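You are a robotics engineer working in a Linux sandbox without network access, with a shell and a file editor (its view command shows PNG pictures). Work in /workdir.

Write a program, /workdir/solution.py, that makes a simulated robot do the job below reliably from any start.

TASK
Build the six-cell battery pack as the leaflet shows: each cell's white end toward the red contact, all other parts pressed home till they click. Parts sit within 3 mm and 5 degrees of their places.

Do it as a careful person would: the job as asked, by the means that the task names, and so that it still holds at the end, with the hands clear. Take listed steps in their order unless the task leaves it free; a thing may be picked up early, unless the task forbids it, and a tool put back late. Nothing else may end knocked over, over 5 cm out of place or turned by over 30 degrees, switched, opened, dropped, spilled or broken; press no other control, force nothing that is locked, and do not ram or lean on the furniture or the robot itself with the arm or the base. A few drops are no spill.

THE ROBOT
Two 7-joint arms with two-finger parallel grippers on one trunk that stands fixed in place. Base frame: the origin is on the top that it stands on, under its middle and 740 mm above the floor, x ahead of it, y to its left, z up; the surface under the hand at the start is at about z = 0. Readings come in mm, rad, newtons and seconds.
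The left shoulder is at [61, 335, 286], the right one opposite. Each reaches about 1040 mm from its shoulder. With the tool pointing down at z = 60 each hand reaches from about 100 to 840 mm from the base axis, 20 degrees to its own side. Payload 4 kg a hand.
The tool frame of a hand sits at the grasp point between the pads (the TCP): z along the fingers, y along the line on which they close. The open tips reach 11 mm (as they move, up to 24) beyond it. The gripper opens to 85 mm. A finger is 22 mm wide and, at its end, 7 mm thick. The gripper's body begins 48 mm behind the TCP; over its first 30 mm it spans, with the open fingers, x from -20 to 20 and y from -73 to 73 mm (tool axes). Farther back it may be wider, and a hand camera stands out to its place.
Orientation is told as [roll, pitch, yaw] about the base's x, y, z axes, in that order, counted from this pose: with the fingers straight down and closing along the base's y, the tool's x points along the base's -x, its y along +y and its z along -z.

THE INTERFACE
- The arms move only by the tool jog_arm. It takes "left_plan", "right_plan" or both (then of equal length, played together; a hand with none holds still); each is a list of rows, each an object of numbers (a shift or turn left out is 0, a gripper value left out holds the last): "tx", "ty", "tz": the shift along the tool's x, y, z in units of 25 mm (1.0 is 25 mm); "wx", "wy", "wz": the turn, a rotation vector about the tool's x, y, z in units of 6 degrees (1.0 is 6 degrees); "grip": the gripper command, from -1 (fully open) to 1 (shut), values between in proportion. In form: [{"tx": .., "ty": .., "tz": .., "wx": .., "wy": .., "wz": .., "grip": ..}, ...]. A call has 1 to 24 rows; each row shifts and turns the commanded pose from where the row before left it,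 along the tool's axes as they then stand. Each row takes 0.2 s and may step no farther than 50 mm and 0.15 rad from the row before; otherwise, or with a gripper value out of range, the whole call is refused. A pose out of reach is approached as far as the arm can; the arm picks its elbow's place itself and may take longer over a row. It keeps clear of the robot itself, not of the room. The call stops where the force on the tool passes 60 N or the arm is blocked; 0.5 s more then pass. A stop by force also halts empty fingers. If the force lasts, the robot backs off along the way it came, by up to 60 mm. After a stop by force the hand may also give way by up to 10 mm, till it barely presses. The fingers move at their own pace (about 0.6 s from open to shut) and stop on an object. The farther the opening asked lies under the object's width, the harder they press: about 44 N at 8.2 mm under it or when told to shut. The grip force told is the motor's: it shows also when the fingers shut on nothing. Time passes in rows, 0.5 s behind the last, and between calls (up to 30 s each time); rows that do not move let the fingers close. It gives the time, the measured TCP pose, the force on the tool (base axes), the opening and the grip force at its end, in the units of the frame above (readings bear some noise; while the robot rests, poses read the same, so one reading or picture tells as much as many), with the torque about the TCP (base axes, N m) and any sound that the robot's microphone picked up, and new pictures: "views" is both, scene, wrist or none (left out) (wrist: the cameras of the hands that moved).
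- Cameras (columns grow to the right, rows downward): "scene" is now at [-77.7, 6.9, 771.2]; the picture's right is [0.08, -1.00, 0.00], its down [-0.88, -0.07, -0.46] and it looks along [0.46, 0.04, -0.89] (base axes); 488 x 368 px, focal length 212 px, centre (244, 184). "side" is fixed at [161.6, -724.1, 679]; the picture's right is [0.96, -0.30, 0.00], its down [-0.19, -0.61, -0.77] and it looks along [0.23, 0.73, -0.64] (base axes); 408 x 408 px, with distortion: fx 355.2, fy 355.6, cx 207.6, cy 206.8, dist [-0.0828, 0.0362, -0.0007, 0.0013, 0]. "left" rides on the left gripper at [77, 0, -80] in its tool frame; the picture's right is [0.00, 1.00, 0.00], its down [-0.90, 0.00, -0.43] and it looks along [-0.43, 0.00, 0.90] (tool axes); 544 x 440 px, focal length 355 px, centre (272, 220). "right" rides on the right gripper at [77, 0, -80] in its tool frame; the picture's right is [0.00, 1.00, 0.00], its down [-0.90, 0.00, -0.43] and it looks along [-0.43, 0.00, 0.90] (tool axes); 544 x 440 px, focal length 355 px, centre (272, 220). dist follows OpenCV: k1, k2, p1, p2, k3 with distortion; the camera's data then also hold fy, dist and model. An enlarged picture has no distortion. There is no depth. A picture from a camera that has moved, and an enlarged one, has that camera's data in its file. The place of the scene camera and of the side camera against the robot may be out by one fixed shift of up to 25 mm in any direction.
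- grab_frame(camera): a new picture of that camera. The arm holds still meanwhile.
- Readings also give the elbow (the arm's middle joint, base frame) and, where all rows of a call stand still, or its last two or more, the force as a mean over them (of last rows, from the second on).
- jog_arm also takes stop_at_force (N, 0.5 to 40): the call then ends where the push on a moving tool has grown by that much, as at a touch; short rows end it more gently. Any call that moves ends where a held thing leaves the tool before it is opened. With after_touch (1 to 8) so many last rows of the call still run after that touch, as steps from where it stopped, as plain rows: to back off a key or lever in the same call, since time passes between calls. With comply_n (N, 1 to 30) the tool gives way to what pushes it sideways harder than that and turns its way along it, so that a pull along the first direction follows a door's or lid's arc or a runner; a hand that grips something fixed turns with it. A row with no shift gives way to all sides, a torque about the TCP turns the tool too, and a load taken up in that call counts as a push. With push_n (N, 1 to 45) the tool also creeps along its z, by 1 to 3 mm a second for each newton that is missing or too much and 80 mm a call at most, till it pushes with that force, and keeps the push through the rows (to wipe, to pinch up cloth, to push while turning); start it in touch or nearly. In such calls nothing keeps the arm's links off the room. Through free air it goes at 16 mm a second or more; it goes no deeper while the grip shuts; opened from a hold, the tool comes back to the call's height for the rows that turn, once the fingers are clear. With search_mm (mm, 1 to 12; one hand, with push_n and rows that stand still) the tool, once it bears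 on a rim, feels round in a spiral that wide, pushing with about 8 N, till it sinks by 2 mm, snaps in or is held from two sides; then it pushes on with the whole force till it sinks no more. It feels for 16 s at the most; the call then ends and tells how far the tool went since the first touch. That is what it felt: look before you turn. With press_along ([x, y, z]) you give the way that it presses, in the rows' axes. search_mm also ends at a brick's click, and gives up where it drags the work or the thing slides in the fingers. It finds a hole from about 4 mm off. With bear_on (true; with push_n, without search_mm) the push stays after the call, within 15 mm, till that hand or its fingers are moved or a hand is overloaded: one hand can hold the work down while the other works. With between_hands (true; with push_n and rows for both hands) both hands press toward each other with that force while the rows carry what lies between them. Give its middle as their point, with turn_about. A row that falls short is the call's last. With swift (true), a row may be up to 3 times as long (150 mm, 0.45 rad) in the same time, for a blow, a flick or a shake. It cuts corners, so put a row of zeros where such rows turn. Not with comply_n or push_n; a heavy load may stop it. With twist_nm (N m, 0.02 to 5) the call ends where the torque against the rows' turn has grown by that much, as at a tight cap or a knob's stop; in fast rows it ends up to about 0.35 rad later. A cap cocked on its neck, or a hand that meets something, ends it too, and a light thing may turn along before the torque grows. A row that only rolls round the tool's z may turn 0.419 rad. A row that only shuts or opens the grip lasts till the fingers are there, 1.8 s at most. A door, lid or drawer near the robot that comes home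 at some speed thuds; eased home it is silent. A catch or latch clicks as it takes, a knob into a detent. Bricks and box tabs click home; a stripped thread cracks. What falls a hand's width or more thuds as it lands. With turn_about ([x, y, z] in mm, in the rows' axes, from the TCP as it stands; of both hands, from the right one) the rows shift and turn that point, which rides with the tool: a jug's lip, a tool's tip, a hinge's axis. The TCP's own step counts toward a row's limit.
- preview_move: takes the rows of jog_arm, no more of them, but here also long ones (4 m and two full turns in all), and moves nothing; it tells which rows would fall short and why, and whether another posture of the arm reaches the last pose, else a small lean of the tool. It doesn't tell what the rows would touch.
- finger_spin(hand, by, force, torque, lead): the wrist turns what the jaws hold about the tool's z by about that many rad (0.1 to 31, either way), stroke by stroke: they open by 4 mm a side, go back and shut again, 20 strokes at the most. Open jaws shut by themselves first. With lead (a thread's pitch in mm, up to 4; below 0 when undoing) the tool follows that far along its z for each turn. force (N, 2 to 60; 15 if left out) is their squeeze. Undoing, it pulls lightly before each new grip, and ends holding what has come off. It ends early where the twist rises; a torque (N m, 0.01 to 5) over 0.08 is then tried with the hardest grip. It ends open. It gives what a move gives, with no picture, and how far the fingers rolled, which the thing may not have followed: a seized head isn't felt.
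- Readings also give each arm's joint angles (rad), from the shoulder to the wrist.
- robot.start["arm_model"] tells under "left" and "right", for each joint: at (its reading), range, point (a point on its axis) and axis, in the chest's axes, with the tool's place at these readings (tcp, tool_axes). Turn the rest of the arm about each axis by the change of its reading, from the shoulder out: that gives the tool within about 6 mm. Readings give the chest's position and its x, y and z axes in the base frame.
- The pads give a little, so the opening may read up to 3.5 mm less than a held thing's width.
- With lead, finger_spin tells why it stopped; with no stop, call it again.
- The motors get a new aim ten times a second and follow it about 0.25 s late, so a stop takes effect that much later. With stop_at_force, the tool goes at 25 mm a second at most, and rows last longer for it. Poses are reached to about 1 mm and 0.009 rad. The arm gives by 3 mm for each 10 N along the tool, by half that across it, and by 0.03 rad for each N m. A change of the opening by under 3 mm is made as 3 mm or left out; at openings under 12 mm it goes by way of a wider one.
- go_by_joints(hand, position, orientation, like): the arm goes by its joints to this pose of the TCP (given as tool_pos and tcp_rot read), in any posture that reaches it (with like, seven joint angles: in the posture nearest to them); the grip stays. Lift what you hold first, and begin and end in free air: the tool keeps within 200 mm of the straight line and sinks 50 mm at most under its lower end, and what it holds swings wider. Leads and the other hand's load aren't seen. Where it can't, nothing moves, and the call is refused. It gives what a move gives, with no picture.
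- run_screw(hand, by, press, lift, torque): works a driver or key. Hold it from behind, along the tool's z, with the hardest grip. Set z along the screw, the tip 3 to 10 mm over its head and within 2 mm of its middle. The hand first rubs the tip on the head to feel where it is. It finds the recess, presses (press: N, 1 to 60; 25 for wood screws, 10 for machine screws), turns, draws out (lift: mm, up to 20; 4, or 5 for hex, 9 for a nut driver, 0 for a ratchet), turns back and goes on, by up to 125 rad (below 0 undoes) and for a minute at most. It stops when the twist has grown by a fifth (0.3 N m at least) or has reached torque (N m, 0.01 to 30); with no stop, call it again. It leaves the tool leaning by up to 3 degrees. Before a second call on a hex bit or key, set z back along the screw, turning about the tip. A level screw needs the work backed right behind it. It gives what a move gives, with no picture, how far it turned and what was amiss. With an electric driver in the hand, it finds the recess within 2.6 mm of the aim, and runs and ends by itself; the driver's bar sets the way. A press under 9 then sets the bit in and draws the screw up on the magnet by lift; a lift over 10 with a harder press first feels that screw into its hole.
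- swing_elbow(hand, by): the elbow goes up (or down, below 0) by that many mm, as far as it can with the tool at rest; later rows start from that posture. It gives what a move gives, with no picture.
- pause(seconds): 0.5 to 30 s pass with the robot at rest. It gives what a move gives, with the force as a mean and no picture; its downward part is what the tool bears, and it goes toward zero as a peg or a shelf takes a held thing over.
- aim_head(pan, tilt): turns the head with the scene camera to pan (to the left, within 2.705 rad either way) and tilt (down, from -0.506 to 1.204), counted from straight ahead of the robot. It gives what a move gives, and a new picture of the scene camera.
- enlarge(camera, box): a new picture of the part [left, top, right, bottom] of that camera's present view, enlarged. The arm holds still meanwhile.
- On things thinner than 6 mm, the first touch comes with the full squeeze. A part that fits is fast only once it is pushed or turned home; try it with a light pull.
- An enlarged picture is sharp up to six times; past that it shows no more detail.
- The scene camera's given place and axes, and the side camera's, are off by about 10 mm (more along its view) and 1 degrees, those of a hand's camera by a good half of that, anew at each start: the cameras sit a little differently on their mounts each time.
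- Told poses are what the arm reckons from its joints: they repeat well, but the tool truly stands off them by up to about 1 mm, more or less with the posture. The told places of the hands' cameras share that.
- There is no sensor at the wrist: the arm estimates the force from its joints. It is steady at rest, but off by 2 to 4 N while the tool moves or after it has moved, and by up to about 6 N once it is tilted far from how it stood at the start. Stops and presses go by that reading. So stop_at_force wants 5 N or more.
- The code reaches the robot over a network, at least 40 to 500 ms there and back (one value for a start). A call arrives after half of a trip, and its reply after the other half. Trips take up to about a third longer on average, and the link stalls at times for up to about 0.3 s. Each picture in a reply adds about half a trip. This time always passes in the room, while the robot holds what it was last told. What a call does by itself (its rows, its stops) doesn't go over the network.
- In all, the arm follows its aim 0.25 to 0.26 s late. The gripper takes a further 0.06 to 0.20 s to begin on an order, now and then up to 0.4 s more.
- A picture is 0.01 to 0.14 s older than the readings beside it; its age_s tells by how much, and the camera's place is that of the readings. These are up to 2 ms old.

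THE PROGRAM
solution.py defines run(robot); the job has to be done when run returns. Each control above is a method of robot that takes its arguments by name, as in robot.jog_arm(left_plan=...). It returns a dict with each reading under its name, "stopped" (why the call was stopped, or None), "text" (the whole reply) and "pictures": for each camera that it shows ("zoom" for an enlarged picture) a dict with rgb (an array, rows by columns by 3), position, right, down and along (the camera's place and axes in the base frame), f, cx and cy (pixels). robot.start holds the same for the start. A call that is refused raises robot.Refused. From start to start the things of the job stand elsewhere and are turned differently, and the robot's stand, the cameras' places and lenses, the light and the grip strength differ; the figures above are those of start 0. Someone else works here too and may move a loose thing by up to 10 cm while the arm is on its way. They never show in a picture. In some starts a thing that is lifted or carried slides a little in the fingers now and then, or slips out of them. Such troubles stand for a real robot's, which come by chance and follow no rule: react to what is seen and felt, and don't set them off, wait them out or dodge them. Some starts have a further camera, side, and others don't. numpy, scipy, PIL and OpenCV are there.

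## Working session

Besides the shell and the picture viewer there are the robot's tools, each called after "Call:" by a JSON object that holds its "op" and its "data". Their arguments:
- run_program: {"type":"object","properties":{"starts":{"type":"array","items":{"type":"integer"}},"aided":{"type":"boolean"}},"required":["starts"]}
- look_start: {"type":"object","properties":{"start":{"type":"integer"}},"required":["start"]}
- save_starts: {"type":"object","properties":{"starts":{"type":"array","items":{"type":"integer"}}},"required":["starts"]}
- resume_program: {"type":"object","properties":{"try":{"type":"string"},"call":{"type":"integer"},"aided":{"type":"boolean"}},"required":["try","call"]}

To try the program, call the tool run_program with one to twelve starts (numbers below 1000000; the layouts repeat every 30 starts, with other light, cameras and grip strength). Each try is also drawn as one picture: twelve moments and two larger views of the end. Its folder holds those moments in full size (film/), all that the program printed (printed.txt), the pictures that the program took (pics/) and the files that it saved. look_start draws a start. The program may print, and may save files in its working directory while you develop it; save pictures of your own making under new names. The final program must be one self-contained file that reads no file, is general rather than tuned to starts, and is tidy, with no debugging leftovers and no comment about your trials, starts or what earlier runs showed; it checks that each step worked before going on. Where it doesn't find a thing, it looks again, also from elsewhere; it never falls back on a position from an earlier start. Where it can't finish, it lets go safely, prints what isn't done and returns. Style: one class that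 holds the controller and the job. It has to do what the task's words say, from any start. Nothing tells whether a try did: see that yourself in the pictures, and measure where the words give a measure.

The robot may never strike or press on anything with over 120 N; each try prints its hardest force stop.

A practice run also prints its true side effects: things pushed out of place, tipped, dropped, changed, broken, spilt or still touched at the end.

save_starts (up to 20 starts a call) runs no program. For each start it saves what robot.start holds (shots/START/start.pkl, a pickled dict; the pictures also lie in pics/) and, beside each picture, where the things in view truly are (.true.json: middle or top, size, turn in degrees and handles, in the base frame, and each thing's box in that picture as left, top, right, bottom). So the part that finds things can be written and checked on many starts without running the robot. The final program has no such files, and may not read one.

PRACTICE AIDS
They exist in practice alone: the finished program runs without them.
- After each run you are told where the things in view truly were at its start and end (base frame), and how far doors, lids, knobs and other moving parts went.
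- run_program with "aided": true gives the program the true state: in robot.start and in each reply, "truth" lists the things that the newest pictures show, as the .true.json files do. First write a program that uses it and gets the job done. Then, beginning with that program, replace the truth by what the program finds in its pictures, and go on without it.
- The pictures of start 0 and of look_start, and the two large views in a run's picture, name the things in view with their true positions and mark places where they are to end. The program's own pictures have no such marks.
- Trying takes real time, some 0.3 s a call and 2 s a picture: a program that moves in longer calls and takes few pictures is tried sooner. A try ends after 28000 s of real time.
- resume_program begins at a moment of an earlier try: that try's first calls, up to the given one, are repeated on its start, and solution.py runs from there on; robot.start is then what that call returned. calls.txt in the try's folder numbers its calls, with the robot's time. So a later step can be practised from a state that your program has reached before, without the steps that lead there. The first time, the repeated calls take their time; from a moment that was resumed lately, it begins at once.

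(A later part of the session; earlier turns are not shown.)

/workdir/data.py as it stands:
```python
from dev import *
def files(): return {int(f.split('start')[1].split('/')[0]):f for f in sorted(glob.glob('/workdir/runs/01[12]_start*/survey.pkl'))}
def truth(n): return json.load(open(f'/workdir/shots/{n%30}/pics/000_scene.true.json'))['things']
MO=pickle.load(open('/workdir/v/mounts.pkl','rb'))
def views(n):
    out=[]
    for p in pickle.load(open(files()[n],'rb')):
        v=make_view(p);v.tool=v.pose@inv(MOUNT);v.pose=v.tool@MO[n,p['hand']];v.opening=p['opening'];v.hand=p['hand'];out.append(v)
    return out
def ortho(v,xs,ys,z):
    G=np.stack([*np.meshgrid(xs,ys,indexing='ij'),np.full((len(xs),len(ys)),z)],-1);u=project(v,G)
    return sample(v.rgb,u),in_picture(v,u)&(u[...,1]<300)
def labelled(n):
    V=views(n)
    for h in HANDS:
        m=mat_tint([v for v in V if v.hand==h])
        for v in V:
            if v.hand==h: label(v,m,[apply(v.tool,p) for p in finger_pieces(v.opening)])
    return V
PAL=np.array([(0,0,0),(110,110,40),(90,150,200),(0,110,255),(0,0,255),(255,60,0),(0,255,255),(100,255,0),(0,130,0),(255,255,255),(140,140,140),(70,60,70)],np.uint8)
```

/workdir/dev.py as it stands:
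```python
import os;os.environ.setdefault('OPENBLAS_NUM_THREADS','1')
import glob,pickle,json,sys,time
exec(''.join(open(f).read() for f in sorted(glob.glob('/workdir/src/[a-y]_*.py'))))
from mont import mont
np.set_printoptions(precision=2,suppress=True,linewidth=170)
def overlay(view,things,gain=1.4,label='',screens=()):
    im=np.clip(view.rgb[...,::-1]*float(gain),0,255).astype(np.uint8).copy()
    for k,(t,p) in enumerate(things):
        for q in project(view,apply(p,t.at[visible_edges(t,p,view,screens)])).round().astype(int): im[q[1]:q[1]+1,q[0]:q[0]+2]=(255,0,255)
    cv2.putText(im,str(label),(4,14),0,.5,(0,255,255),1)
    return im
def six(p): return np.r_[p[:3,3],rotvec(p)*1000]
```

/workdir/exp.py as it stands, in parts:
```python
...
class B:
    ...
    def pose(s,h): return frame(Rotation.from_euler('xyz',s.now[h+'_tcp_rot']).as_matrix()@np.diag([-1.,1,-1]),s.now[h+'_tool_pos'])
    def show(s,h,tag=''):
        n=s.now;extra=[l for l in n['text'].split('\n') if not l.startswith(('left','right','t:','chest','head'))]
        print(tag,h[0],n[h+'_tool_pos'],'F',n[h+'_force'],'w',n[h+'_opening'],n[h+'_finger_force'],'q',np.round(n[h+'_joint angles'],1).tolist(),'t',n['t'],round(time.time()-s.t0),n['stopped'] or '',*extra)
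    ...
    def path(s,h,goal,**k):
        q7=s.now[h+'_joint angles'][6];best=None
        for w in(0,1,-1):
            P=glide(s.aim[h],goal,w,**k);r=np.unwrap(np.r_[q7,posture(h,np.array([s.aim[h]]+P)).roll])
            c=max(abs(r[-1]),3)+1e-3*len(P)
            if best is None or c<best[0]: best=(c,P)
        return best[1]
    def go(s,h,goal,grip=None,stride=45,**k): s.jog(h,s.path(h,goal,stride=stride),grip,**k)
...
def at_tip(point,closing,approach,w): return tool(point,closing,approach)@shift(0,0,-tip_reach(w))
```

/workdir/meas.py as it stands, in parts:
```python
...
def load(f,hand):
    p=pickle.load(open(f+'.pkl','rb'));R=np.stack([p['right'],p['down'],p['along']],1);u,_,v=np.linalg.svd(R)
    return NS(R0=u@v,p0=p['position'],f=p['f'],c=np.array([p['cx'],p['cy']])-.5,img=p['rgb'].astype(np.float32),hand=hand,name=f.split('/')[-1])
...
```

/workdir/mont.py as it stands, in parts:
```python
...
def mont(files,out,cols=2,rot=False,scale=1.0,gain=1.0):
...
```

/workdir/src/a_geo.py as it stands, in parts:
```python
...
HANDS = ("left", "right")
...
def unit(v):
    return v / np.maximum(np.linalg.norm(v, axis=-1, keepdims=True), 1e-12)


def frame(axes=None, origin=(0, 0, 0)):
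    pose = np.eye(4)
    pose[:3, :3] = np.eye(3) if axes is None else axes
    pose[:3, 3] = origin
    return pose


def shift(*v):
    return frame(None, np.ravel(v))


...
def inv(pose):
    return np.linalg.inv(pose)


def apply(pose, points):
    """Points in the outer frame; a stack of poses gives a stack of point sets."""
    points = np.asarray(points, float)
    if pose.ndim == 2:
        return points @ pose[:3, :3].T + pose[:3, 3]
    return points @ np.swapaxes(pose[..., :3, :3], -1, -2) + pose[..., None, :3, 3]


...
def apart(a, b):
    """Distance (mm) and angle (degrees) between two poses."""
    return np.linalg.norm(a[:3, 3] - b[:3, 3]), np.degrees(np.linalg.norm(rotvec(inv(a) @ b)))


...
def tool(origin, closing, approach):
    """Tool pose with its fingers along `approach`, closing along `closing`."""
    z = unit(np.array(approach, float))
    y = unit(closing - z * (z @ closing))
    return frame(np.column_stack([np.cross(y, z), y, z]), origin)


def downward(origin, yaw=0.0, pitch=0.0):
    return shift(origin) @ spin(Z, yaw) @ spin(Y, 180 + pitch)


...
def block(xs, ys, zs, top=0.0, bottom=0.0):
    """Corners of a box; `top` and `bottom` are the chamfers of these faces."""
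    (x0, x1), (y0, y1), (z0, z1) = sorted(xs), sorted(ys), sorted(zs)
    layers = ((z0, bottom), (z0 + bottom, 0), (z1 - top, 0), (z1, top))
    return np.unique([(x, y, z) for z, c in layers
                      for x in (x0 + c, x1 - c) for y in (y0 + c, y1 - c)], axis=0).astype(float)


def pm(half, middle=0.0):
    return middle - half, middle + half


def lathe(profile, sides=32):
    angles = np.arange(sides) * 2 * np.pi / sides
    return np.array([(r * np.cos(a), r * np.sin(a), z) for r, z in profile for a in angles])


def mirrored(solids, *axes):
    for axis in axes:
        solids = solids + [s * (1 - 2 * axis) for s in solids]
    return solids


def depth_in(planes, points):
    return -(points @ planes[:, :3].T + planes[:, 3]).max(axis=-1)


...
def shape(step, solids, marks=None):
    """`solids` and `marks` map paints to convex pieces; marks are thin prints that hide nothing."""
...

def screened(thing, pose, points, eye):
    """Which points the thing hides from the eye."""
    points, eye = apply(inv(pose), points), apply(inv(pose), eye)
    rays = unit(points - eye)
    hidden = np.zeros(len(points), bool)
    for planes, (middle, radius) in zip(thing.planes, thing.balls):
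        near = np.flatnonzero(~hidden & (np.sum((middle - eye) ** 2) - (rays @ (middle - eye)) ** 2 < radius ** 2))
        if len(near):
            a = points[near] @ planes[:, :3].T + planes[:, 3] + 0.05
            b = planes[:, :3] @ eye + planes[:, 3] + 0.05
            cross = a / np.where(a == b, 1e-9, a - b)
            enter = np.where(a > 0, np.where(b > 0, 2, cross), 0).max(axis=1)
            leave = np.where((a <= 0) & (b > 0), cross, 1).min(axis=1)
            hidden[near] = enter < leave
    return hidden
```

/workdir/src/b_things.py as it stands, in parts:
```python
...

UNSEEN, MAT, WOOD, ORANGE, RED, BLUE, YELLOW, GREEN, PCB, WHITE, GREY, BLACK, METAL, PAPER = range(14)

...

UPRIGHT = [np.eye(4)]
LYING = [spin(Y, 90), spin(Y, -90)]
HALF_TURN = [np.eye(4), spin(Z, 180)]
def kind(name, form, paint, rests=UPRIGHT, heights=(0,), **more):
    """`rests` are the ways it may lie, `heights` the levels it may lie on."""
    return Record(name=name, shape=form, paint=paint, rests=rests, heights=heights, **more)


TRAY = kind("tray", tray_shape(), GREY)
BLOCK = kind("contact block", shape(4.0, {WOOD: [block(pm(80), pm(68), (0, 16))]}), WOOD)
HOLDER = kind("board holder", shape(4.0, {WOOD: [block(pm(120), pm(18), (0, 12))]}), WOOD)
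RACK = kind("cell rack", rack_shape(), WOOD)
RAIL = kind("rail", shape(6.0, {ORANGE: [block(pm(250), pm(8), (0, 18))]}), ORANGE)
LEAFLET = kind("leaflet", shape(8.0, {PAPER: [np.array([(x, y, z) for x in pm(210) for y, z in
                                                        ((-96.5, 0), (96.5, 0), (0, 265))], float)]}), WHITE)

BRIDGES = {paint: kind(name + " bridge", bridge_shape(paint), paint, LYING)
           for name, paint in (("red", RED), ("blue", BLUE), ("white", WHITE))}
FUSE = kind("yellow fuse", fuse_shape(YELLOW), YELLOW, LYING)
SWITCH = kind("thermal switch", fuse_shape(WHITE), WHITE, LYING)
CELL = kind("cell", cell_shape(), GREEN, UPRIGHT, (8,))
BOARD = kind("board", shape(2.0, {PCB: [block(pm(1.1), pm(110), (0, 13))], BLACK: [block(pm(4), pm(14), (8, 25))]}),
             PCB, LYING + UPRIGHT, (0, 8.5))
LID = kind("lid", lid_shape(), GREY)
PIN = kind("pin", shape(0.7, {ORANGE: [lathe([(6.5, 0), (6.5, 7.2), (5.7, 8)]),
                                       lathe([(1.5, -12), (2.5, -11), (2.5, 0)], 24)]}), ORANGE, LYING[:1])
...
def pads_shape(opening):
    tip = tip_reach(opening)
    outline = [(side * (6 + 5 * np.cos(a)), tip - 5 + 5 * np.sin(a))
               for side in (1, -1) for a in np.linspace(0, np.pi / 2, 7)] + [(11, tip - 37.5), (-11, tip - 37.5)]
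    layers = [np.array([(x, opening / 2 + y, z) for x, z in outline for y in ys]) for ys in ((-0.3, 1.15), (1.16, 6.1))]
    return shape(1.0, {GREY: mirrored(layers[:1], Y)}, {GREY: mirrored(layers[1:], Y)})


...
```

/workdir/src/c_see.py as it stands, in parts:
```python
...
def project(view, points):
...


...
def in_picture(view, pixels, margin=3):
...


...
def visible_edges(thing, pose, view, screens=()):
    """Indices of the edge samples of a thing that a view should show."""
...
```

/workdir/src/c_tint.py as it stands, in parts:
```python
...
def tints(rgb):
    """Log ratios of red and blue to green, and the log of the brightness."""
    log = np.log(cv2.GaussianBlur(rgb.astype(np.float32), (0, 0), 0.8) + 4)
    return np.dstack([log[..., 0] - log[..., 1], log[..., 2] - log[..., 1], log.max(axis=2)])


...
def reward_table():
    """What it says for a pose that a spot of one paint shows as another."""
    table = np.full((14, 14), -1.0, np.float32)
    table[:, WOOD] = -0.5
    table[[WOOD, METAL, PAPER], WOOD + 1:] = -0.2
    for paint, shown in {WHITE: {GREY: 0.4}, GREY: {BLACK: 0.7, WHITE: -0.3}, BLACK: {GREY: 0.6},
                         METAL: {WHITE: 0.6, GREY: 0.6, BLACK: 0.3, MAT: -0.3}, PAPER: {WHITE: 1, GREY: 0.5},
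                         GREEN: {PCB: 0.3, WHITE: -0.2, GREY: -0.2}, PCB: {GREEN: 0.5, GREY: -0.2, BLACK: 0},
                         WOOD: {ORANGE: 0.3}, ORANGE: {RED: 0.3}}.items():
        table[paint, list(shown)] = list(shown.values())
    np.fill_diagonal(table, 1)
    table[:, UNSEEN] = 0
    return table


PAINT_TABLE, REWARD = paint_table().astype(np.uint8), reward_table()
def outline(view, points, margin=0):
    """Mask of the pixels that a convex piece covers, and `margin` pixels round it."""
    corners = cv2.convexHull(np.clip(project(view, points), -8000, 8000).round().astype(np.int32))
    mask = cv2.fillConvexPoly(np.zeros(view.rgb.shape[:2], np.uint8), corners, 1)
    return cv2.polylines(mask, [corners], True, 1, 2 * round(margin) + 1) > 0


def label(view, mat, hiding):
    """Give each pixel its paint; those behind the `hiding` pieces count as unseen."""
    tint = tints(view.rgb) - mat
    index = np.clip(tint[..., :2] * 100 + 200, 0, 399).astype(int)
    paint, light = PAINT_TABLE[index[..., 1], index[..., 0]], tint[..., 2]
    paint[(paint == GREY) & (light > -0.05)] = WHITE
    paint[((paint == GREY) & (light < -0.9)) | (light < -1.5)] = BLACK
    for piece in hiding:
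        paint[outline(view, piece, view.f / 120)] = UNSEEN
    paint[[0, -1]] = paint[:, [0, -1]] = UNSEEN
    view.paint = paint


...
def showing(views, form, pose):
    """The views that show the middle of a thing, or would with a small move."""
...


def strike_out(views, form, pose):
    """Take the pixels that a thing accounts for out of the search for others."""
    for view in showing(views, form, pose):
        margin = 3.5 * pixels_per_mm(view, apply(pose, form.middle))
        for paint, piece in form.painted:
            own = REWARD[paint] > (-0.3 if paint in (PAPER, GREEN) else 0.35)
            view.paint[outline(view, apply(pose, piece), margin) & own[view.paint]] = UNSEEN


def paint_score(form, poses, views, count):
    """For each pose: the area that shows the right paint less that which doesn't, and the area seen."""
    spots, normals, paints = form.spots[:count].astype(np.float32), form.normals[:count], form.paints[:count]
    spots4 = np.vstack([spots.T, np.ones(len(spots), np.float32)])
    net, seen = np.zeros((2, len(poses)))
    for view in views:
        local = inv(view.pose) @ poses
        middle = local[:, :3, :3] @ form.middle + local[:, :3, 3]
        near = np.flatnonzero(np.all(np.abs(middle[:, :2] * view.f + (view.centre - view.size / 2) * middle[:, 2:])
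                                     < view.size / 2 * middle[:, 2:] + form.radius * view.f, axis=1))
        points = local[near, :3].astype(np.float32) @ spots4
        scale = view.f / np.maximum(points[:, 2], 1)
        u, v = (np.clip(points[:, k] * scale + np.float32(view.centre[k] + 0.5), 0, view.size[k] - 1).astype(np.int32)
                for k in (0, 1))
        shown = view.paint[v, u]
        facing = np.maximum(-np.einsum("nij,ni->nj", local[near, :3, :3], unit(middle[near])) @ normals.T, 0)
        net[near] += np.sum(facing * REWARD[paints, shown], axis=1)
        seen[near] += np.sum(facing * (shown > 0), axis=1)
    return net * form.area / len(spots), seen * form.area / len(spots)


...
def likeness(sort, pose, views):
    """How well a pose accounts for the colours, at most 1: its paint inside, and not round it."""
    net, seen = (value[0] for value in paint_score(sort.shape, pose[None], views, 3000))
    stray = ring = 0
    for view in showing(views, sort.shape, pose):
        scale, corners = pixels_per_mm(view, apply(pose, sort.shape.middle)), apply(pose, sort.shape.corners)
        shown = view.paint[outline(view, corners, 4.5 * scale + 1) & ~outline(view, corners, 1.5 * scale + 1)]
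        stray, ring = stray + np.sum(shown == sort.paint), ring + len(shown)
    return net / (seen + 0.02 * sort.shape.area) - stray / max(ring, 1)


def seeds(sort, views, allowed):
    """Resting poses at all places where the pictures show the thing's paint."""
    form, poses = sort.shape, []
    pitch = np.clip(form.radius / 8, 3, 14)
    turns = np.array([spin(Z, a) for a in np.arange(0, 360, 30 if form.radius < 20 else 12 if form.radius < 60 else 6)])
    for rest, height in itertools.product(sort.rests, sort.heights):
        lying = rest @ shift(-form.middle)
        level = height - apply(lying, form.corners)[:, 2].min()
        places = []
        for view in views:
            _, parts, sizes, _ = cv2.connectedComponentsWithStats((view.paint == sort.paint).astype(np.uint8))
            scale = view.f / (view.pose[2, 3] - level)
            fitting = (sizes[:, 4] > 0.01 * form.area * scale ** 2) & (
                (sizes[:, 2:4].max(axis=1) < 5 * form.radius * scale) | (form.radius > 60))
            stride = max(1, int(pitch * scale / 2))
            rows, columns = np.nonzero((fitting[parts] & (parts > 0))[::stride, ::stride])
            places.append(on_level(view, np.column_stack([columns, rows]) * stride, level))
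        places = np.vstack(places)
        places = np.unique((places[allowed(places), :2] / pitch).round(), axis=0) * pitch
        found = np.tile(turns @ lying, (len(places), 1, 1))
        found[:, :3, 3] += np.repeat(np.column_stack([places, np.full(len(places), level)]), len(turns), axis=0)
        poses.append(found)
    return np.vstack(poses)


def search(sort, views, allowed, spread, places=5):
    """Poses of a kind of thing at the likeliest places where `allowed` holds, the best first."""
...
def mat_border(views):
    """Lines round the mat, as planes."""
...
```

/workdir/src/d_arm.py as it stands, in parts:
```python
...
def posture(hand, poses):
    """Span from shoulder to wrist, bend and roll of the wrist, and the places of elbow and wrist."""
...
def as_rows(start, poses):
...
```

```bash
cd /workdir; sed -i 's/block(pm(250), pm(8), (0, 18))/block(pm(272), pm(7.5), (0, 18))/' src/b_things.py; cat > /tmp/scene.py <<'E'
import sys;sys.path.insert(0,'/workdir')
from data import *
LEVEL=np.array([1,1,0,0,0,1.]);FREE=np.ones(6)
def analyse(n):
    V=labelled(n);out=[];T=truth(n);border=mat_border(V)
    allowed=lambda p:depth_in(border,p)>15
    line='';t=time.time()
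    for sort,count,dof in [(TRAY,1,LEVEL),(RAIL,1,LEVEL),(LEAFLET,1,LEVEL),(LID,1,LEVEL),(CELL,6,LEVEL),(BLOCK,1,LEVEL),(RACK,1,LEVEL),(HOLDER,1,LEVEL),(BOARD,1,FREE),(BRIDGES[RED],1,FREE),(BRIDGES[BLUE],1,FREE),(BRIDGES[WHITE],2,FREE),(FUSE,1,FREE),(SWITCH,1,FREE),(PIN,2,FREE)]:
        r=sort.shape.radius;d=np.clip(r/10,3,8)
        spread=dof*np.r_[d,d,d,.35 if r<60 else .03,.35,d/r]
        F=search(sort,V,allowed,spread,count+3);err=0;qs=[]
        for k in range(count):
            q,p=F[0];qs.append(q)
            if sort is TRAY: p=max((p@h for h in HALF_TURN),key=lambda p:paint_score(sort.shape,p[None],V,4000)[0][0])
            out.append((sort,p));strike_out(V,sort.shape,p);c=apply(p,sort.shape.middle)
            F=sorted([(likeness(sort,f[1],V),f[1]) for f in F[1:]],key=lambda f:-f[0])
            tt=[t for t in T if sort.name.split()[-1] in t['name'] and sort.name.split()[0] in t['name'] and (sort is not BOARD or 'prot' in t['name'])]
            if tt:
                tt=min(tt,key=lambda t:np.linalg.norm(t['centre']-c));err=max(err,np.linalg.norm(tt['centre']-c))
                if sort in(CELL,LID) and abs((np.degrees(np.arctan2(p[1,0],p[0,0]))-tt['yaw']+180)%360-180)>5: line+='YAW!'
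            if sort is TRAY and p[1,0]>0: line+='FLIP!'
            if sort in(RAIL,LEAFLET): line+=str(apply(inv(out[0][1]),c)[:2].round().astype(int))
            if sort is RAIL: border=np.vstack([border,np.r_[p[:3,1],-p[:3,1]@p[:3,3]]*-np.sign(apply(inv(p),out[0][1][:3,3])[1])])
        line+='%s %d/%d%s|'%(sort.name.split()[-1][:2],100*min(qs),100*F[0][0] if F else 0,' E%.0f'%err if err>3.5 else '')
    print(n,line,round(time.time()-t),flush=True);return V,out
if __name__=='__main__':
    for n in sys.argv[1:]: V,out=analyse(int(n))
    mont([overlay(V[i],[(s.shape,p) for s,p in out],1.1) for i in (2,5,10,11)],'/workdir/v/a.png',2,scale=1.3)
E
(python /tmp/scene.py 0 3 5 6 9 13 16 17 > /tmp/o1 & python /tmp/scene.py 18 19 21 22 24 27 29 > /tmp/o2; wait); cat /tmp/o1 /tmp/o2
```

```text
0 tr 79/-6|[433 104]ra 75/-52|[ -4 278]le 42/-5|li 83/23|YAW!ce 56/-49|bl 98/75|ra 61/-56|ho 96/-42|bo 84/-80 E4|br 65/-70|br 69/-77|br 81/68|fu 85/76|sw 89/74|pi 72/68 E120| 9
3 tr 73/-8|[431  93]ra 67/-58|[ -2 250]le 57/-19|li 79/12|ce 60/-48|bl 97/79|ra 45/7|ho 87/-7|bo 71/-82|br 63/-68|br 67/-78|br 81/60|fu 86/57|sw 84/56|pi 89/57 E166| 8
5 tr 70/-18|[431  93]ra 70/-62|[ -2 263]le 67/11|li 75/17|ce 63/-48|bl 95/64|ra 70/-74|ho 81/0|bo 61/-51 E12|br 70/-66|br 72/0|br 76/45|fu 87/84 E362|sw 82/55|pi 48/43 E120| 9
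6 tr 76/-13|[431 110]ra 77/-52|[ 77 260]le 32/14|li 78/6|ce 58/-49|bl 97/52|ra 88/-19|ho 79/-25|bo 67/-71 E5|br 50/19|br 65/17|br 79/47 E8|fu 91/50|sw 88/37|pi 64/0| 9
9 tr 75/-11|[429 111]ra 75/-58|[-28 258]le 43/-8|li 81/33|ce 54/-45|bl 97/42|ra 64/-25|ho 81/8|bo 62/-12 E6|br 62/-68|br 68/-73|br 81/33|fu 90/83|sw 86/79|pi 67/59 E121| 8
13 tr 79/-19|[435 106]ra 63/-60|[  1 263]le 71/-6|li 77/35|ce 67/-40|bl 96/45|ra 88/-4|ho 94/-62|bo 75/-81 E7|br 52/-69|br 64/48|br 83/49|fu 82/65|sw 84/80|pi 82/46 E195| 9
16 tr 69/-13|[434 110]ra 76/-51|[-16 280]le 24/-6|li 70/10 E4|ce 54/-50|bl 92/53|ra 70/-75|ho 76/30|bo 35/0 E17|br 46/-74 E4|br 56/45|br 76/69|fu 88/87 E80|sw 81/66|pi 78/43 E136| 9
17 tr 74/-16|[434  89]ra 69/-65|[104 320]le 21/16|li 77/19|ce 60/-49|bl 93/72|ra 69/-68|ho 80/24|bo 60/-59 E14|br 65/-65|br 62/36|br 73/73 E4|fu 87/86 E150|sw 64/62 E377|pi 58/54| 9
18 tr 79/-12|[433 101]ra 73/-58|[  4 301]le 28/-17 E40|li 77/26 E4|ce 55/-51|bl 96/67|ra 67/-78|ho 85/-8|bo 45/-79|br 64/-2|br 67/-69|br 57/63 E113|fu 87/85|sw 77/57|pi 46/39 E336| 10
19 tr 74/-13|[434 104]ra 67/-61|[  5 256]le 62/5|li 67/4|ce 57/-50|bl 96/51|ra 89/-90|ho 78/-55|bo 48/-80 E12|br 54/-73|br 69/0|br 71/39 E4|fu 84/81 E242|sw 73/69 E5|pi 39/32 E117| 9
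21 tr 79/-5|[430 109]ra 71/-20|[-61 261]le 34/37|li 74/11|YAW!ce 50/-48|bl 97/50|ra 59/-76|ho 70/-40|bo 76/-48 E4|br 69/-67|br 68/-32 E6|br 84/66|fu 88/71|sw 90/61|pi 72/67 E137| 8
22 tr 79/-19|[431 112]ra 74/-59|[-68 314]le 31/21|li 77/17|ce 59/-50|bl 97/50|ra 66/-78|ho 89/-35|bo 75/-70|br 76/-66|br 73/15|br 67/51 E145|fu 93/71|sw 73/49 E54|pi 69/65 E144| 10
24 tr 83/-11|[430 116]ra 67/-62|[-64 261]le 43/28|li 76/10|ce 47/-50|bl 97/75|ra 61/-80|ho 87/0|bo 64/-65 E5|br 64/-73|br 77/-70|br 80/54 E88|fu 84/83 E238|sw 82/65|pi 82/77 E135| 8
27 tr 81/-9|[430 108]ra 49/-50|[-80 245]le 57/-45|li 85/7|ce 55/-50 E4|bl 97/77|ra 58/-74|ho 83/-15|bo 74/-8 E12|br 68/-80|br 77/-75|br 83/43|fu 89/86 E268|sw 86/71|pi 66/62 E249| 7
29 tr 77/-12|[432  95]ra 75/-54|[ -9 265]le 45/12|li 78/35|ce 56/-47|bl 97/77|ra 91/-51|ho 92/-30|bo 74/-65 E13|br 65/9|br 77/-4|br 81/76|fu 89/61|sw 83/62|pi 49/-1| 8
```

```bash
cd /workdir; python - <<'E'
s=open('src/b_things.py').read()
i=s.index('LEAFLET = kind(');j=s.index('BRIDGES = {')
s=s[:i]+'LEAFLET = kind("leaflet", leaflet_shape(), WHITE)\n\n'+s[j:]
s=s.replace('''UPRIGHT = [''','''def leaflet_shape():
    """A card tent, known by the foot of its front and the mat round it."""
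    def across(section):
        return np.array([(x, y, z) for x in pm(210) for y, z in section], float)
    apron = [block(pm(250), (-122, -97), (0, 0.1))] + mirrored([block((211, 250), (-97, -50), (0, 0.1))], X)
    form = shape(8.0, {UNSEEN: [across([(-96.5, 0), (96.5, 0), (0, 265)])]},
                 {PAPER: [across([(-96.6, 0), (-96.4, 0), (-67.5, 80)])], MAT: apron})
    shown = form.paints != UNSEEN
    form.spots, form.normals, form.paints = form.spots[shown], form.normals[shown], form.paints[shown]
    form.middle, form.area = np.array([0, -93.0, 10]), form.area * shown.mean()
    return form


UPRIGHT = [''')
open('src/b_things.py','w').write(s)
s=open('src/c_tint.py').read()
s=s.replace("own = REWARD[paint] > (-0.3 if paint in (PAPER, GREEN) else 0.35)","own = REWARD[paint] > (-0.3 if paint in (UNSEEN, GREEN) else 0.35)\n            own[MAT] = False")
s=s.replace("    table[:, UNSEEN] = 0\n","    table[:, UNSEEN] = table[UNSEEN] = 0\n")
s=s.replace("seen + 0.02 * sort.shape.area","seen + 0.12 * sort.shape.area")
open('src/c_tint.py','w').write(s)
E
(python /tmp/scene.py 0 3 5 6 9 13 16 17 > /tmp/o1 & python /tmp/scene.py 18 19 21 22 24 27 29 > /tmp/o2; wait); cat /tmp/o1 /tmp/o2
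```

```text
0 tr 73/-5|[433 104]ra 66/-32|[  1 166]le 56/49|li 78/26|YAW!ce 51/-38|bl 93/67|ra 55/-37|ho 89/-14|bo 79/-47|br 62/-56|br 65/-44|br 76/43|fu 80/57|sw 83/47|pi 48/33| 8
3 tr 68/-7|[431  93]ra 60/-35|[  4 165]le 73/47|li 74/5|ce 52/-37|bl 93/71|ra 40/5|ho 82/-9|bo 66/-66|br 52/-40 E4|br 63/-65|br 76/50|fu 82/20|sw 79/49|pi 64/51 E166| 8
5 tr 66/-17|[431  93]ra 62/-38|[ -1 166]le 73/64|li 70/12|ce 58/-40|bl 90/58|ra 64/-51|ho 76/0|bo 47/-27 E12|br 64/-50|br 68/0|br 71/35|fu 68/66|sw 78/43|pi 38/31 E7| 8
6 tr 71/-12|[431 110]ra 68/-27|[ -1 165]le 75/53|li 74/0|ce 53/-41|bl 92/45|ra 82/-18|ho 75/-18|bo 63/-49 E5|br 46/6|br 58/5|br 73/37|fu 83/63|sw 84/41|pi 60/-5| 8
9 tr 69/-10|[429 111]ra 65/-34|[-28 157]le 72/45|li 76/26|ce 49/-31|bl 92/36|ra 58/-22|ho 75/4|bo 46/-2 E6|br 57/-53|br 65/-61|br 76/26|fu 84/47|sw 81/50|pi 51/36| 8
13 tr 75/-18|[435 106]ra 56/-40|[  2 167]le 67/49|li 73/26|ce 62/-33|bl 92/39|ra 82/-4|ho 89/-36|bo 71/-55 E7|br 49/-53|br 59/16|br 76/38|fu 78/64|sw 79/58|pi 43/42 E195| 9
16 tr 65/-12|[434 110]ra 66/-27|[  7 165]le 70/57|li 65/2 E4|ce 50/-43|bl 87/47|ra 65/-50|ho 72/13|bo 26/0 E17|br 43/-51 E4|br 53/13|br 72/57|fu 70/58|sw 75/58|pi 40/38 E105| 9
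17 tr 69/-15|[434  89]ra 61/-39|[  2 167]le 75/45|li 73/1|ce 55/-41|bl 88/66|ra 64/-46|ho 75/12|bo 44/-24 E14|br 59/-40|br 59/10|br 70/43 E4|fu 79/58|sw 77/44 E6|pi 32/29| 9
18 tr 75/-12|[433 101]ra 66/-33|[  1 167]le 51/29 E155|li 73/0 E4|ce 51/-41|bl 92/61|ra 61/-60|ho 81/-11|bo 35/-41|br 64/-1|br 64/-35|br 67/30 E4|fu 82/50|sw 72/36|pi 40/17 E336| 9
19 tr 70/-12|[434 104]ra 60/-42|[ 26 160]le 43/52|li 63/0|ce 53/-39|bl 92/46|ra 83/-63|ho 74/-44|bo 38/-47 E12|br 51/-61|br 63/0|br 67/32 E4|fu 72/49 E4|sw 69/57 E5|pi 30/28| 8
21 tr 73/-5|[430 109]ra 62/-12|[ -2 164]le 73/55|li 69/3|YAW!ce 45/-37|bl 93/44|ra 53/-61|ho 66/-33|bo 72/-21 E4|br 64/-56|br 57/-9 E6|br 79/35|fu 83/60|sw 83/43|pi 53/31| 8
22 tr 75/-17|[431 112]ra 66/-36|[  0 167]le 71/54|li 73/0|ce 54/-42|bl 92/45|ra 61/-62|ho 84/-24|bo 70/-47|br 69/-44|br 69/7|br 73/47|fu 86/61|sw 77/48|pi 50/42| 9
24 tr 78/-10|[430 116]ra 60/-40|[ -3 166]le 71/55|li 72/17|ce 43/-38|bl 93/68|ra 55/-60|ho 82/-2|bo 49/-36 E5|br 62/-59|br 71/-38|br 45/43 E283|fu 79/50|sw 78/57|pi 51/49 E135| 9
27 tr 76/-8|[430 108]ra 45/-39|[ 167 -200]le 67/60|li 76/12|ce 50/-22 E4|bl 87/69|ra 50/-54|ho 78/-15|bo 57/-31 E12|br -56/0 E538|br 72/-60|br 65/59 E412|fu 60/48 E268|sw 61/52 E265|pi 53/24| 9
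29 tr 72/-11|[432  95]ra 66/-30|[ -2 164]le 75/72|li 73/26|ce 50/-37|bl 93/69|ra 83/-42|ho 86/-15|bo 67/-37 E13|br 61/4|br 71/-2|br 78/50|fu 84/63|sw 78/50|pi 45/-1| 8
```

```bash
cd /workdir; sed -i 's/^            if sort is RAIL: border=/            if sort is RAIL: border=/; s/F=search(sort,V,allowed,spread,count+3)/F=search(sort,V,(lambda q:allowed(q)\&(q[:,0]>out[0][1][0,3])) if sort is LEAFLET else allowed,spread,count+3);ALL[sort.name]=F/; s/^LEVEL=/ALL={};LEVEL=/' /tmp/scene.py; cat > /tmp/v1.py <<'E'
exec(open('/tmp/scene.py').read().split("if __name__")[0])
ims=[]
for n,nm in ((3,'pin'),(13,'pin'),(16,'pin'),(19,'pin'),(24,'pin'),(24,'white bridge'),(5,'yellow fuse')):
    V,out=analyse(n);W=labelled(n);sort=[s for s,p in out if s.name==nm][0]
    for q,p in ALL[nm][:4]:
        c=apply(p,sort.shape.middle);v=min((v for v in W if in_picture(v,project(v,c),5) and project(v,c)[1]<330),key=lambda v:np.linalg.norm(v.pose[:3,3]-c),default=W[0]);u=project(v,c)
        M=np.array([[3,0,90-3*u[0]],[0,3,90-3*u[1]]]);a=cv2.warpAffine(v.rgb[...,::-1],M,(180,180));b=cv2.warpAffine(PAL[v.paint],M,(180,180),flags=0)
        for x in (project(v,apply(p,sort.shape.at[visible_edges(sort.shape,p,v)]))-u)*3+90: cv2.circle(b,(int(x[0]),int(x[1])),0,(255,0,255))
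        cv2.putText(a,'%d %.2f %s'%(n,q,c.round()),(2,12),0,.38,(0,255,255));ims+=[a,b]
mont(ims,'/workdir/v/a.png',8)
E
python /tmp/v1.py >/dev/null
```

```text
(no output)
```

View /workdir/v/a.png

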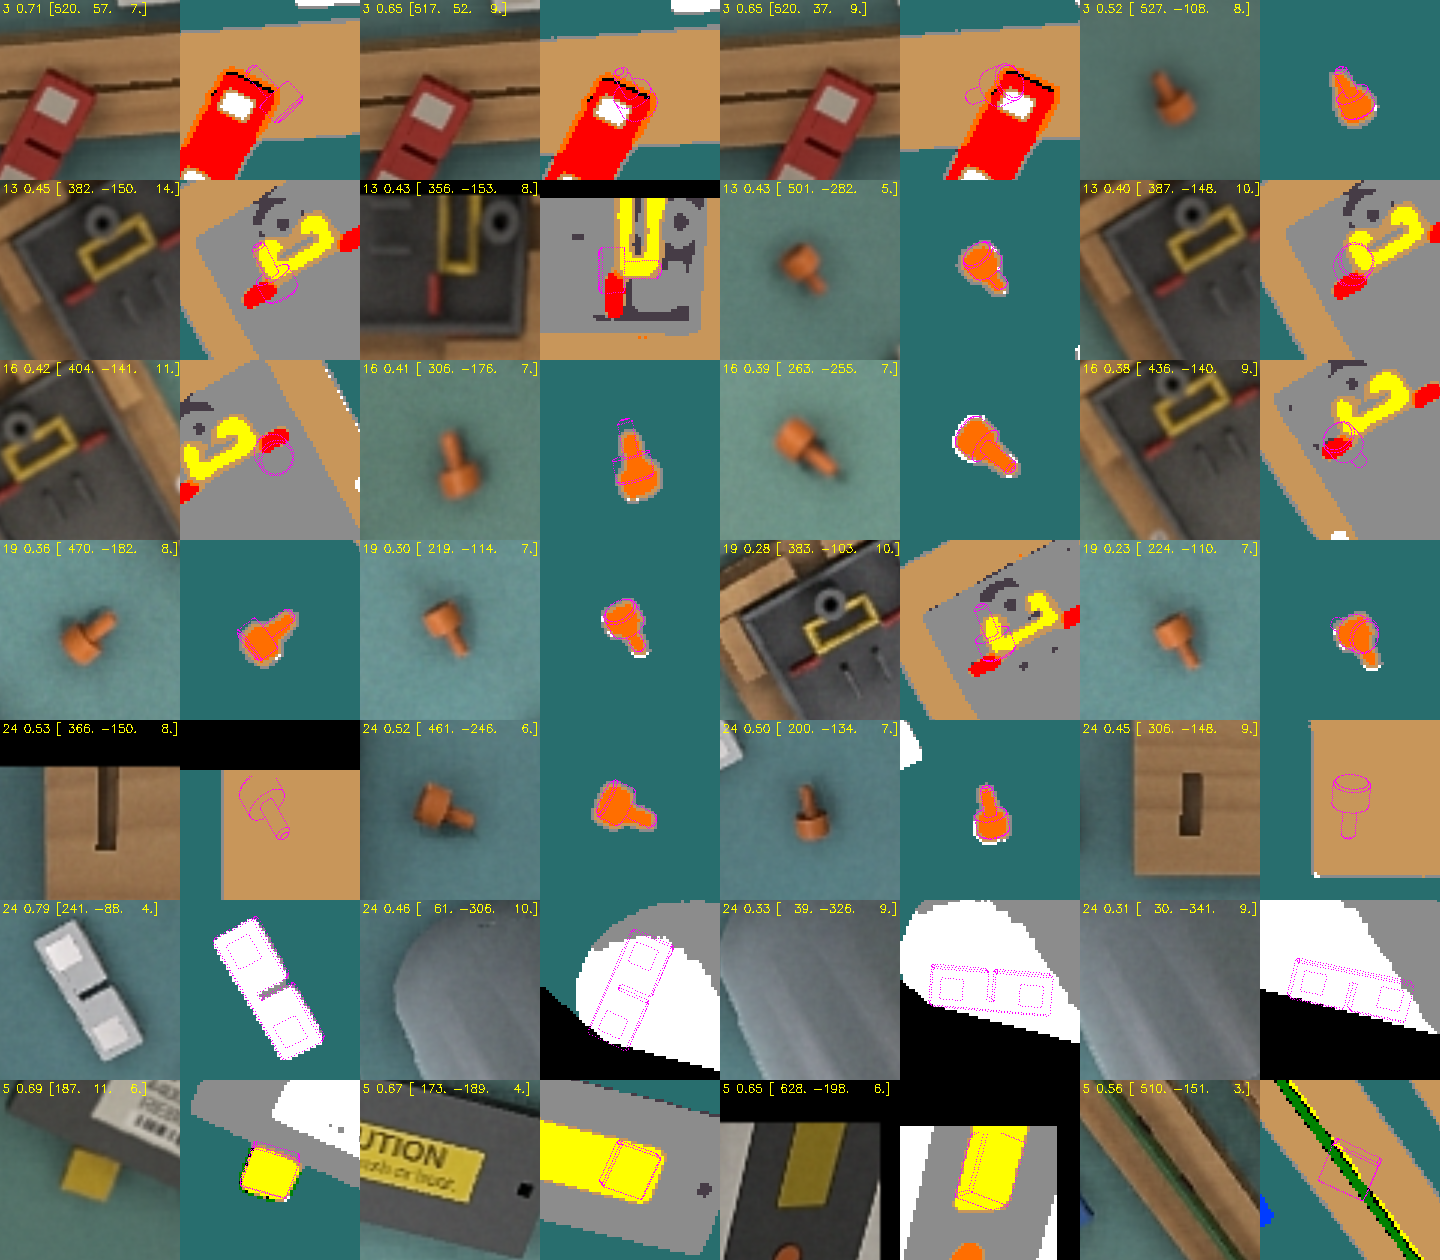

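```bash
cd /workdir; python - <<'E'
s=open('src/b_things.py').read()
s=s.replace("UNSEEN, MAT, WOOD, ORANGE, RED, BLUE, YELLOW, GREEN, PCB, WHITE, GREY, BLACK, METAL, PAPER = range(14)","UNSEEN, MAT, WOOD, ORANGE, RED, BLUE, YELLOW, GREEN, PCB, WHITE, GREY, BLACK, METAL, PAPER, TAKEN = range(15)")
s=s.replace('''BRIDGES = {''','''TRUNK = kind("trunk", shape(20.0, {UNSEEN: [lathe([(47, 0), (47, 22)], 12), block(pm(24), pm(24), (0, 740))] + [
    lathe([(49, 0), (49, 340)], 12) + (60, y, 0) for y in (330, -330)]}), UNSEEN)

BRIDGES = {''')
open('src/b_things.py','w').write(s)
s=open('src/c_tint.py').read()
s=s.replace("np.full((14, 14), -1.0, np.float32)","np.full((15, 15), -1.0, np.float32)").replace("    table[:, WOOD] = -0.5\n","    table[:, [WOOD, TAKEN]] = -0.5\n")
s=s.replace('''    for piece in hiding:
''','''    square = np.ones((3, 3), np.uint8)
    solid = cv2.dilate(paint, square) == cv2.erode(paint, square)
    paint[(cv2.dilate(solid.astype(np.uint8), square) == 0) & (paint != PCB)] = UNSEEN
    for piece in hiding:
''')
s=s.replace("            own[MAT] = False\n","            own[[UNSEEN, MAT]] = False\n").replace("& own[view.paint]] = UNSEEN","& own[view.paint]] = TAKEN")
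s=s.replace('''    for view in showing(views, form, pose):
        margin = 3.5''','''    for view in views:
        margin = 3.5''')
s=s.replace("cv2.connectedComponentsWithStats((view.paint == sort.paint).astype(np.uint8))","cv2.connectedComponentsWithStats(np.uint8(REWARD[sort.paint] > 0.35)[view.paint])")
s=s.replace('''    corners = cv2.convexHull(np.clip(project(view, points), -8000, 8000).round().astype(np.int32))
    mask = cv2.fillConvexPoly(np.zeros(view.rgb.shape[:2], np.uint8), corners, 1)
    return cv2.polylines(mask, [corners], True, 1, 2 * round(margin) + 1) > 0
''','''    mask, local = np.zeros(view.rgb.shape[:2], np.uint8), apply(inv(view.pose), points)
    ahead, behind = local[local[:, 2] >= 10], local[local[:, 2] < 10, None]
    if len(ahead):
        cut = behind + (ahead - behind) * (10 - behind[..., 2:]) / (ahead - behind)[..., 2:]
        local = np.vstack([ahead, *cut])
        corners = cv2.convexHull((local[:, :2] / local[:, 2:] * view.f + view.centre).round().astype(np.int32))
        cv2.polylines(cv2.fillConvexPoly(mask, corners, 1), [corners], True, 1, 2 * round(margin) + 1)
    return mask > 0
''')
open('src/c_tint.py','w').write(s)
s=open('src/a_geo.py').read()
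s=s.replace('''def screened(''','''def moved(form, pose):
    """The edges and solids of a shape in an outer frame."""
    axes = pose[:3, :3].T
    return Record(at=apply(pose, form.at), along=form.along @ axes, first=form.first @ axes, second=form.second @ axes,
                  planes=[planes @ inv(pose) for planes in form.planes], middle=apply(pose, form.middle),
                  balls=[(apply(pose, middle), radius) for middle, radius in form.balls])


def screened(''')
open('src/a_geo.py','w').write(s)
s=open('/tmp/scene.py').read()
s=s.replace("V=labelled(n);out=[]","V=labelled(n);strike_out(V,TRUNK.shape,np.eye(4));out=[]")
open('/tmp/scene.py','w').write(s)
E
cat > /tmp/cal2.py <<'E'
import sys;sys.path.insert(0,'/workdir')
from data import *
LEVEL=np.array([1,1,0,0,0,1.]);out={}
for n in map(int,sys.argv[1:]):
    V=labelled(n);border=mat_border(V);allowed=lambda p:depth_in(border,p)>15;T=[];t=time.time()
    for sort in (TRAY,LID,BLOCK):
        p=search(sort,V,allowed,LEVEL*np.r_[8,8,8,0,0,.05],2)[0][1]
        p=max((p@h for h in HALF_TURN),key=lambda p:paint_score(sort.shape,p[None],V,4000)[0][0]);strike_out(V,sort.shape,p);T.append([sort.shape,p])
    M={h:MO[n,h] for h in HANDS};qs=[]
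    for v in V: v.screens=[(pads_shape(v.opening),v.tool)]
    for it,reach in enumerate(((4,3,2),(2,1.5),(1.5,1),(1,1))):
        for e in T:
            e[1],q=fit(e[0],e[1],showing(V,*e),reach,(3,3,1e-3,1e-5,1e-5,.02));qs.append(round(q,2))
        for h in HANDS:
            S=[];W=[]
            for v in V:
                if v.hand!=h: continue
                w=Record(**{**vars(v),'pose':M[h],'screens':[]});S.append(pads_shape(v.opening));W.append(w)
                for e in T:
                    if showing([v],*e): S.append(moved(e[0],inv(v.tool)@e[1]));W.append(w)
            p,q=fit(S,np.eye(4),W,reach if it else (2,2,2),(2,2,2,.01,.01,.01));M[h]=inv(p)@M[h]
            for v in V:
                if v.hand==h: v.pose=v.tool@M[h]
    print(n,qs[:3],qs[-3:],*[six(inv(MO[n,h])@M[h]).round(1) for h in HANDS],round(time.time()-t),T[0][1][:2,3])
    for h in HANDS: out[n,h]=M[h]
pickle.dump(out,open('/tmp/m%s.pkl'%sys.argv[1],'wb'))
E
(python /tmp/cal2.py 0 3 5 6 9 13 16 17 > /tmp/o1 & python /tmp/cal2.py 18 19 21 22 24 27 29 > /tmp/o2; wait); cat /tmp/o1 /tmp/o2 | sed 's/np.float32//g;s/np.float64//g'
```

```text
0 [(0.71), (0.81), (0.52)] [(0.73), (0.93), (0.87)] [-0.  -0.  -0.1 -1.1  0.2  0. ] [ 0.   0.4 -0.2  3.8 -0.1  0.7] 3 [419.98  14.98]
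3 [(0.54), (0.78), (0.55)] [(0.75), (0.81), (0.81)] [-0.4  0.2  0.   1.5  2.7 -3.3] [-0.2  0.5 -0.2  4.2  1.  -2.3] 3 [420.28  65.01]
5 [(0.62), (0.7), (0.52)] [(0.79), (0.84), (0.89)] [-0.4  0.4 -0.1  3.4  2.4 -3. ] [-0.1  0.4 -0.3  4.2  0.7 -1. ] 3 [420.03 -35.58]
6 [(0.55), (0.62), (0.79)] [(0.68), (0.73), (0.88)] [-0.1  0.3 -0.3  3.   1.3  1.1] [ 0.2 -0.2 -0.  -2.6 -1.7  1.4] 3 [421.06 -35.55]
9 [(0.54), (0.71), (0.82)] [(0.7), (0.95), (0.88)] [ 0.6  0.3 -0.2  2.8 -3.4  4.8] [ 0.5  0.1 -0.2  1.1 -2.9  3.6] 3 [420.55  14.85]
13 [(0.62), (0.69), (0.41)] [(0.77), (0.96), (0.93)] [-0.2  0.  -0.1  0.2  1.4 -1.1] [ 0.1  0.6 -0.3  6.1 -0.5  0.2] 3 [369.33 -34.83]
16 [(0.55), (0.72), (0.48)] [(0.58), (0.76), (0.63)] [-0.1 -0.4  0.1 -3.5  1.1  0.6] [ 0.   0.1 -0.   1.2 -0.5 -0.8] 3 [419.61 -32.93]
17 [(0.5), (0.67), (0.41)] [(0.69), (0.62), (0.51)] [-0.5  0.1  0.   0.4  2.7 -4.2] [-0.1  0.5 -0.7  2.5  0.1 -2.1] 3 [421.43 -35.44]
18 [(0.64), (0.8), (0.54)] [(0.73), (0.93), (0.76)] [ 0.4  0.3 -0.2  3.1 -2.2  3.1] [ 0.4  0.3 -0.2  3.  -2.5  2.4] 3 [318.1   15.61]
19 [(0.57), (0.78), (0.43)] [(0.77), (0.86), (0.74)] [-0.3  0.4 -0.3  3.7  1.7 -2. ] [-0.6  0.7 -0.8  5.9  3.7 -5.1] 3 [370.53  14.48]
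21 [(0.66), (0.8), (0.96)] [(0.8), (0.98), (0.96)] [ 0.1  0.3 -0.2  3.5 -1.  -0.7] [ 0.3 -0.1 -0.2 -1.1 -1.6  1.6] 3 [420.42  65.32]
22 [(0.59), (0.71), (0.69)] [(0.77), (0.97), (0.97)] [-0.2  0.4 -0.1  3.9  1.1 -1.1] [-0.2  0.3 -0.1  3.4  1.  -1.1] 3 [370.35 -34.55]
24 [(0.65), (0.9), (0.83)] [(0.75), (0.99), (0.99)] [-0.1  0.2 -0.1  1.8  1.  -0.7] [-0.   0.3 -0.2  2.8  0.5  0.6] 3 [369.9   64.73]
27 [(0.67), (0.9), (0.82)] [(0.77), (0.9), (0.91)] [-0.1  0.1 -0.1  1.4  0.5 -1.1] [-0.2  0.1 -0.1  1.3  1.8 -0.2] 3 [420.11 265.23]
29 [(0.67), (0.73), (0.74)] [(0.78), (0.99), (0.93)] [ 0.3  0.3 -0.3  2.8 -1.7  1.9] [ 0.2  0.3 -0.2  3.2 -1.1  1. ] 3 [419.82 -35.43]
```

```bash
cd /workdir; cat > /tmp/cal3.py <<'E'
s=open('/tmp/cal2.py').read().split("    print(n,qs")[0].replace("((4,3,2),(2,1.5),(1.5,1),(1,1))","((5,4,3),(3,2),(3,2),(2,1.5),(1.5,1),(1,1))")
exec(s+'''
    print(n,qs[-3:],T[0][1][:2,3],[round(p['age_s'],2) for p in pickle.load(open(files()[n],'rb'))][2:4])
    for i,v in enumerate(V):
        l=''
        for e in T:
            if in_picture(v,project(v,e[1][:3,3]),10) and project(v,e[1][:3,3])[1]<320:
                p,q=fit(e[0],e[1],[v],(3,2,1.5,1,1),(3,3,1e-3,1e-5,1e-5,.02));l+=' %s %.2f'%((p-e[1])[:2,3].round(1),q)
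        if l: print('  ',i,v.hand[0],l)
''')
E
python /tmp/cal3.py 16 17 18 | sed 's/np.float32//g;s/np.float64//g'
```

```text
16 [(0.68), (0.82), (0.77)] [418.76 -33.77] [0.12, 0.14]
   0 l  [-0.3 -0.7] 0.78
   1 r  [-0.1 -0.8] 0.72 [-1.2 -0.8] 1.00
   3 r  [1.7 0.1] 0.70 [0.6 0.4] 0.82
   5 r  [-0.2  0. ] 0.72 [-0.4  0.6] 0.97
   7 r  [-0.8  0. ] 0.94
   8 l  [ 0.2 -0.3] 0.99
   9 r  [0.3 0.4] 1.00
   10 l  [ 0.2 -0.2] 0.76 [ 0.1 -0.6] 0.94
   11 r  [0.  0.3] 0.99
17 [(0.77), (0.87), (0.95)] [420.4  -35.63] [0.04, 0.03]
   0 l  [-0.3 -0.3] 0.82
   1 r  [0.  0.2] 0.78 [0.2 0.1] 1.00
   3 r  [-0.  -0.3] 0.78 [-0.2  0.1] 0.98
   5 r  [0.  0.7] 0.76 [0.2 0.3] 0.99
   7 r  [0.2 0.5] 1.00
   8 l  [-0.9 -0.1] 0.94
   9 r  [-0.7 -0.4] 1.00
   10 l  [ 0.3 -0.1] 0.76 [ 0.1 -0.6] 1.00
   11 r  [ 0.1 -0.2] 0.99
18 [(0.76), (0.94), (0.84)] [318.42  15.68] [0.07, 0.08]
   0 l  [0.8 0. ] 0.79
   1 r  [ 0.1 -0.7] 0.79
   3 r  [0.1 0.4] 0.83
   5 r  [-0.1 -0.9] 0.70 [-0.1 -0.4] 0.98
   6 l  [-0.3 -0.2] 0.99
   7 r  [-0.1 -2. ] 0.76 [ 0.4 -2. ] 0.95 [-0.2 -2. ] 0.80
   8 l  [0.1 0.6] 0.84 [0.2 0.9] 1.00
   9 r  [0.1 0. ] 0.92
   10 l  [0.  0.1] 0.82 [-0.   0.2] 0.97
   11 r  [ 0.  -0.4] 1.00
```

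```bash
cd /workdir; cat > solution.py <<'E'
import sys;sys.path.insert(0,'/workdir')
from exp import *
def run(robot):
    b=B(robot)
    b.go('left',downward((330,250,250),90))
    for name,GA,GB,wa,wb in (
        ('fuse camA low',at_tip((-2.3,0,-11.5),Y,-X,19),at_tip((-4,0,2),Y,-Z,19),19,25),
        ('fuse cams up',at_tip((-2.3,0,-11.5),-Y,-X,19),at_tip((4,0,2),-Y,-Z,19),19,25),
        ('fuse camA up',at_tip((-2.3,0,-11.5),-Y,-X,19),at_tip((4,0,2),Y,-Z,19),19,25),
        ('pin',at_tip((-4,0,-12),Y,-X,5),at_tip((0,0,1.5),Y,-Z,13),5,19)):
        P=shift(300,0,110)@frame(np.column_stack([unit(np.array([0,-1,1.])),-X,unit(np.array([0,1,1.]))]))
        if np.linalg.det(P)<0: P[:3,1]*=-1
        A,Bb=P@GA,P@GB
        print(name,'cam heights',(A@MOUNT)[:3,3],(Bb@MOUNT)[:3,3],'rolls',posture('right',A).roll,posture('left',Bb).roll)
        b.go('right',A,grip=wa);b.go('right',A);b.go('left',Bb@shift(0,0,-120),grip=wb);b.go('left',Bb@shift(0,0,-30))
        print(robot.preview_move(left_plan=as_rows(b.aim['left'],[Bb]))['text'])
        if name!='fuse cams up':
            b.go('left',Bb,stride=8,stop_at_force=8);b.show('left','in');print(apart(b.pose('left'),Bb),apart(b.pose('right'),A))
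        b.go('left',Bb@shift(0,0,-160))
E
```

```text
(no output)
```

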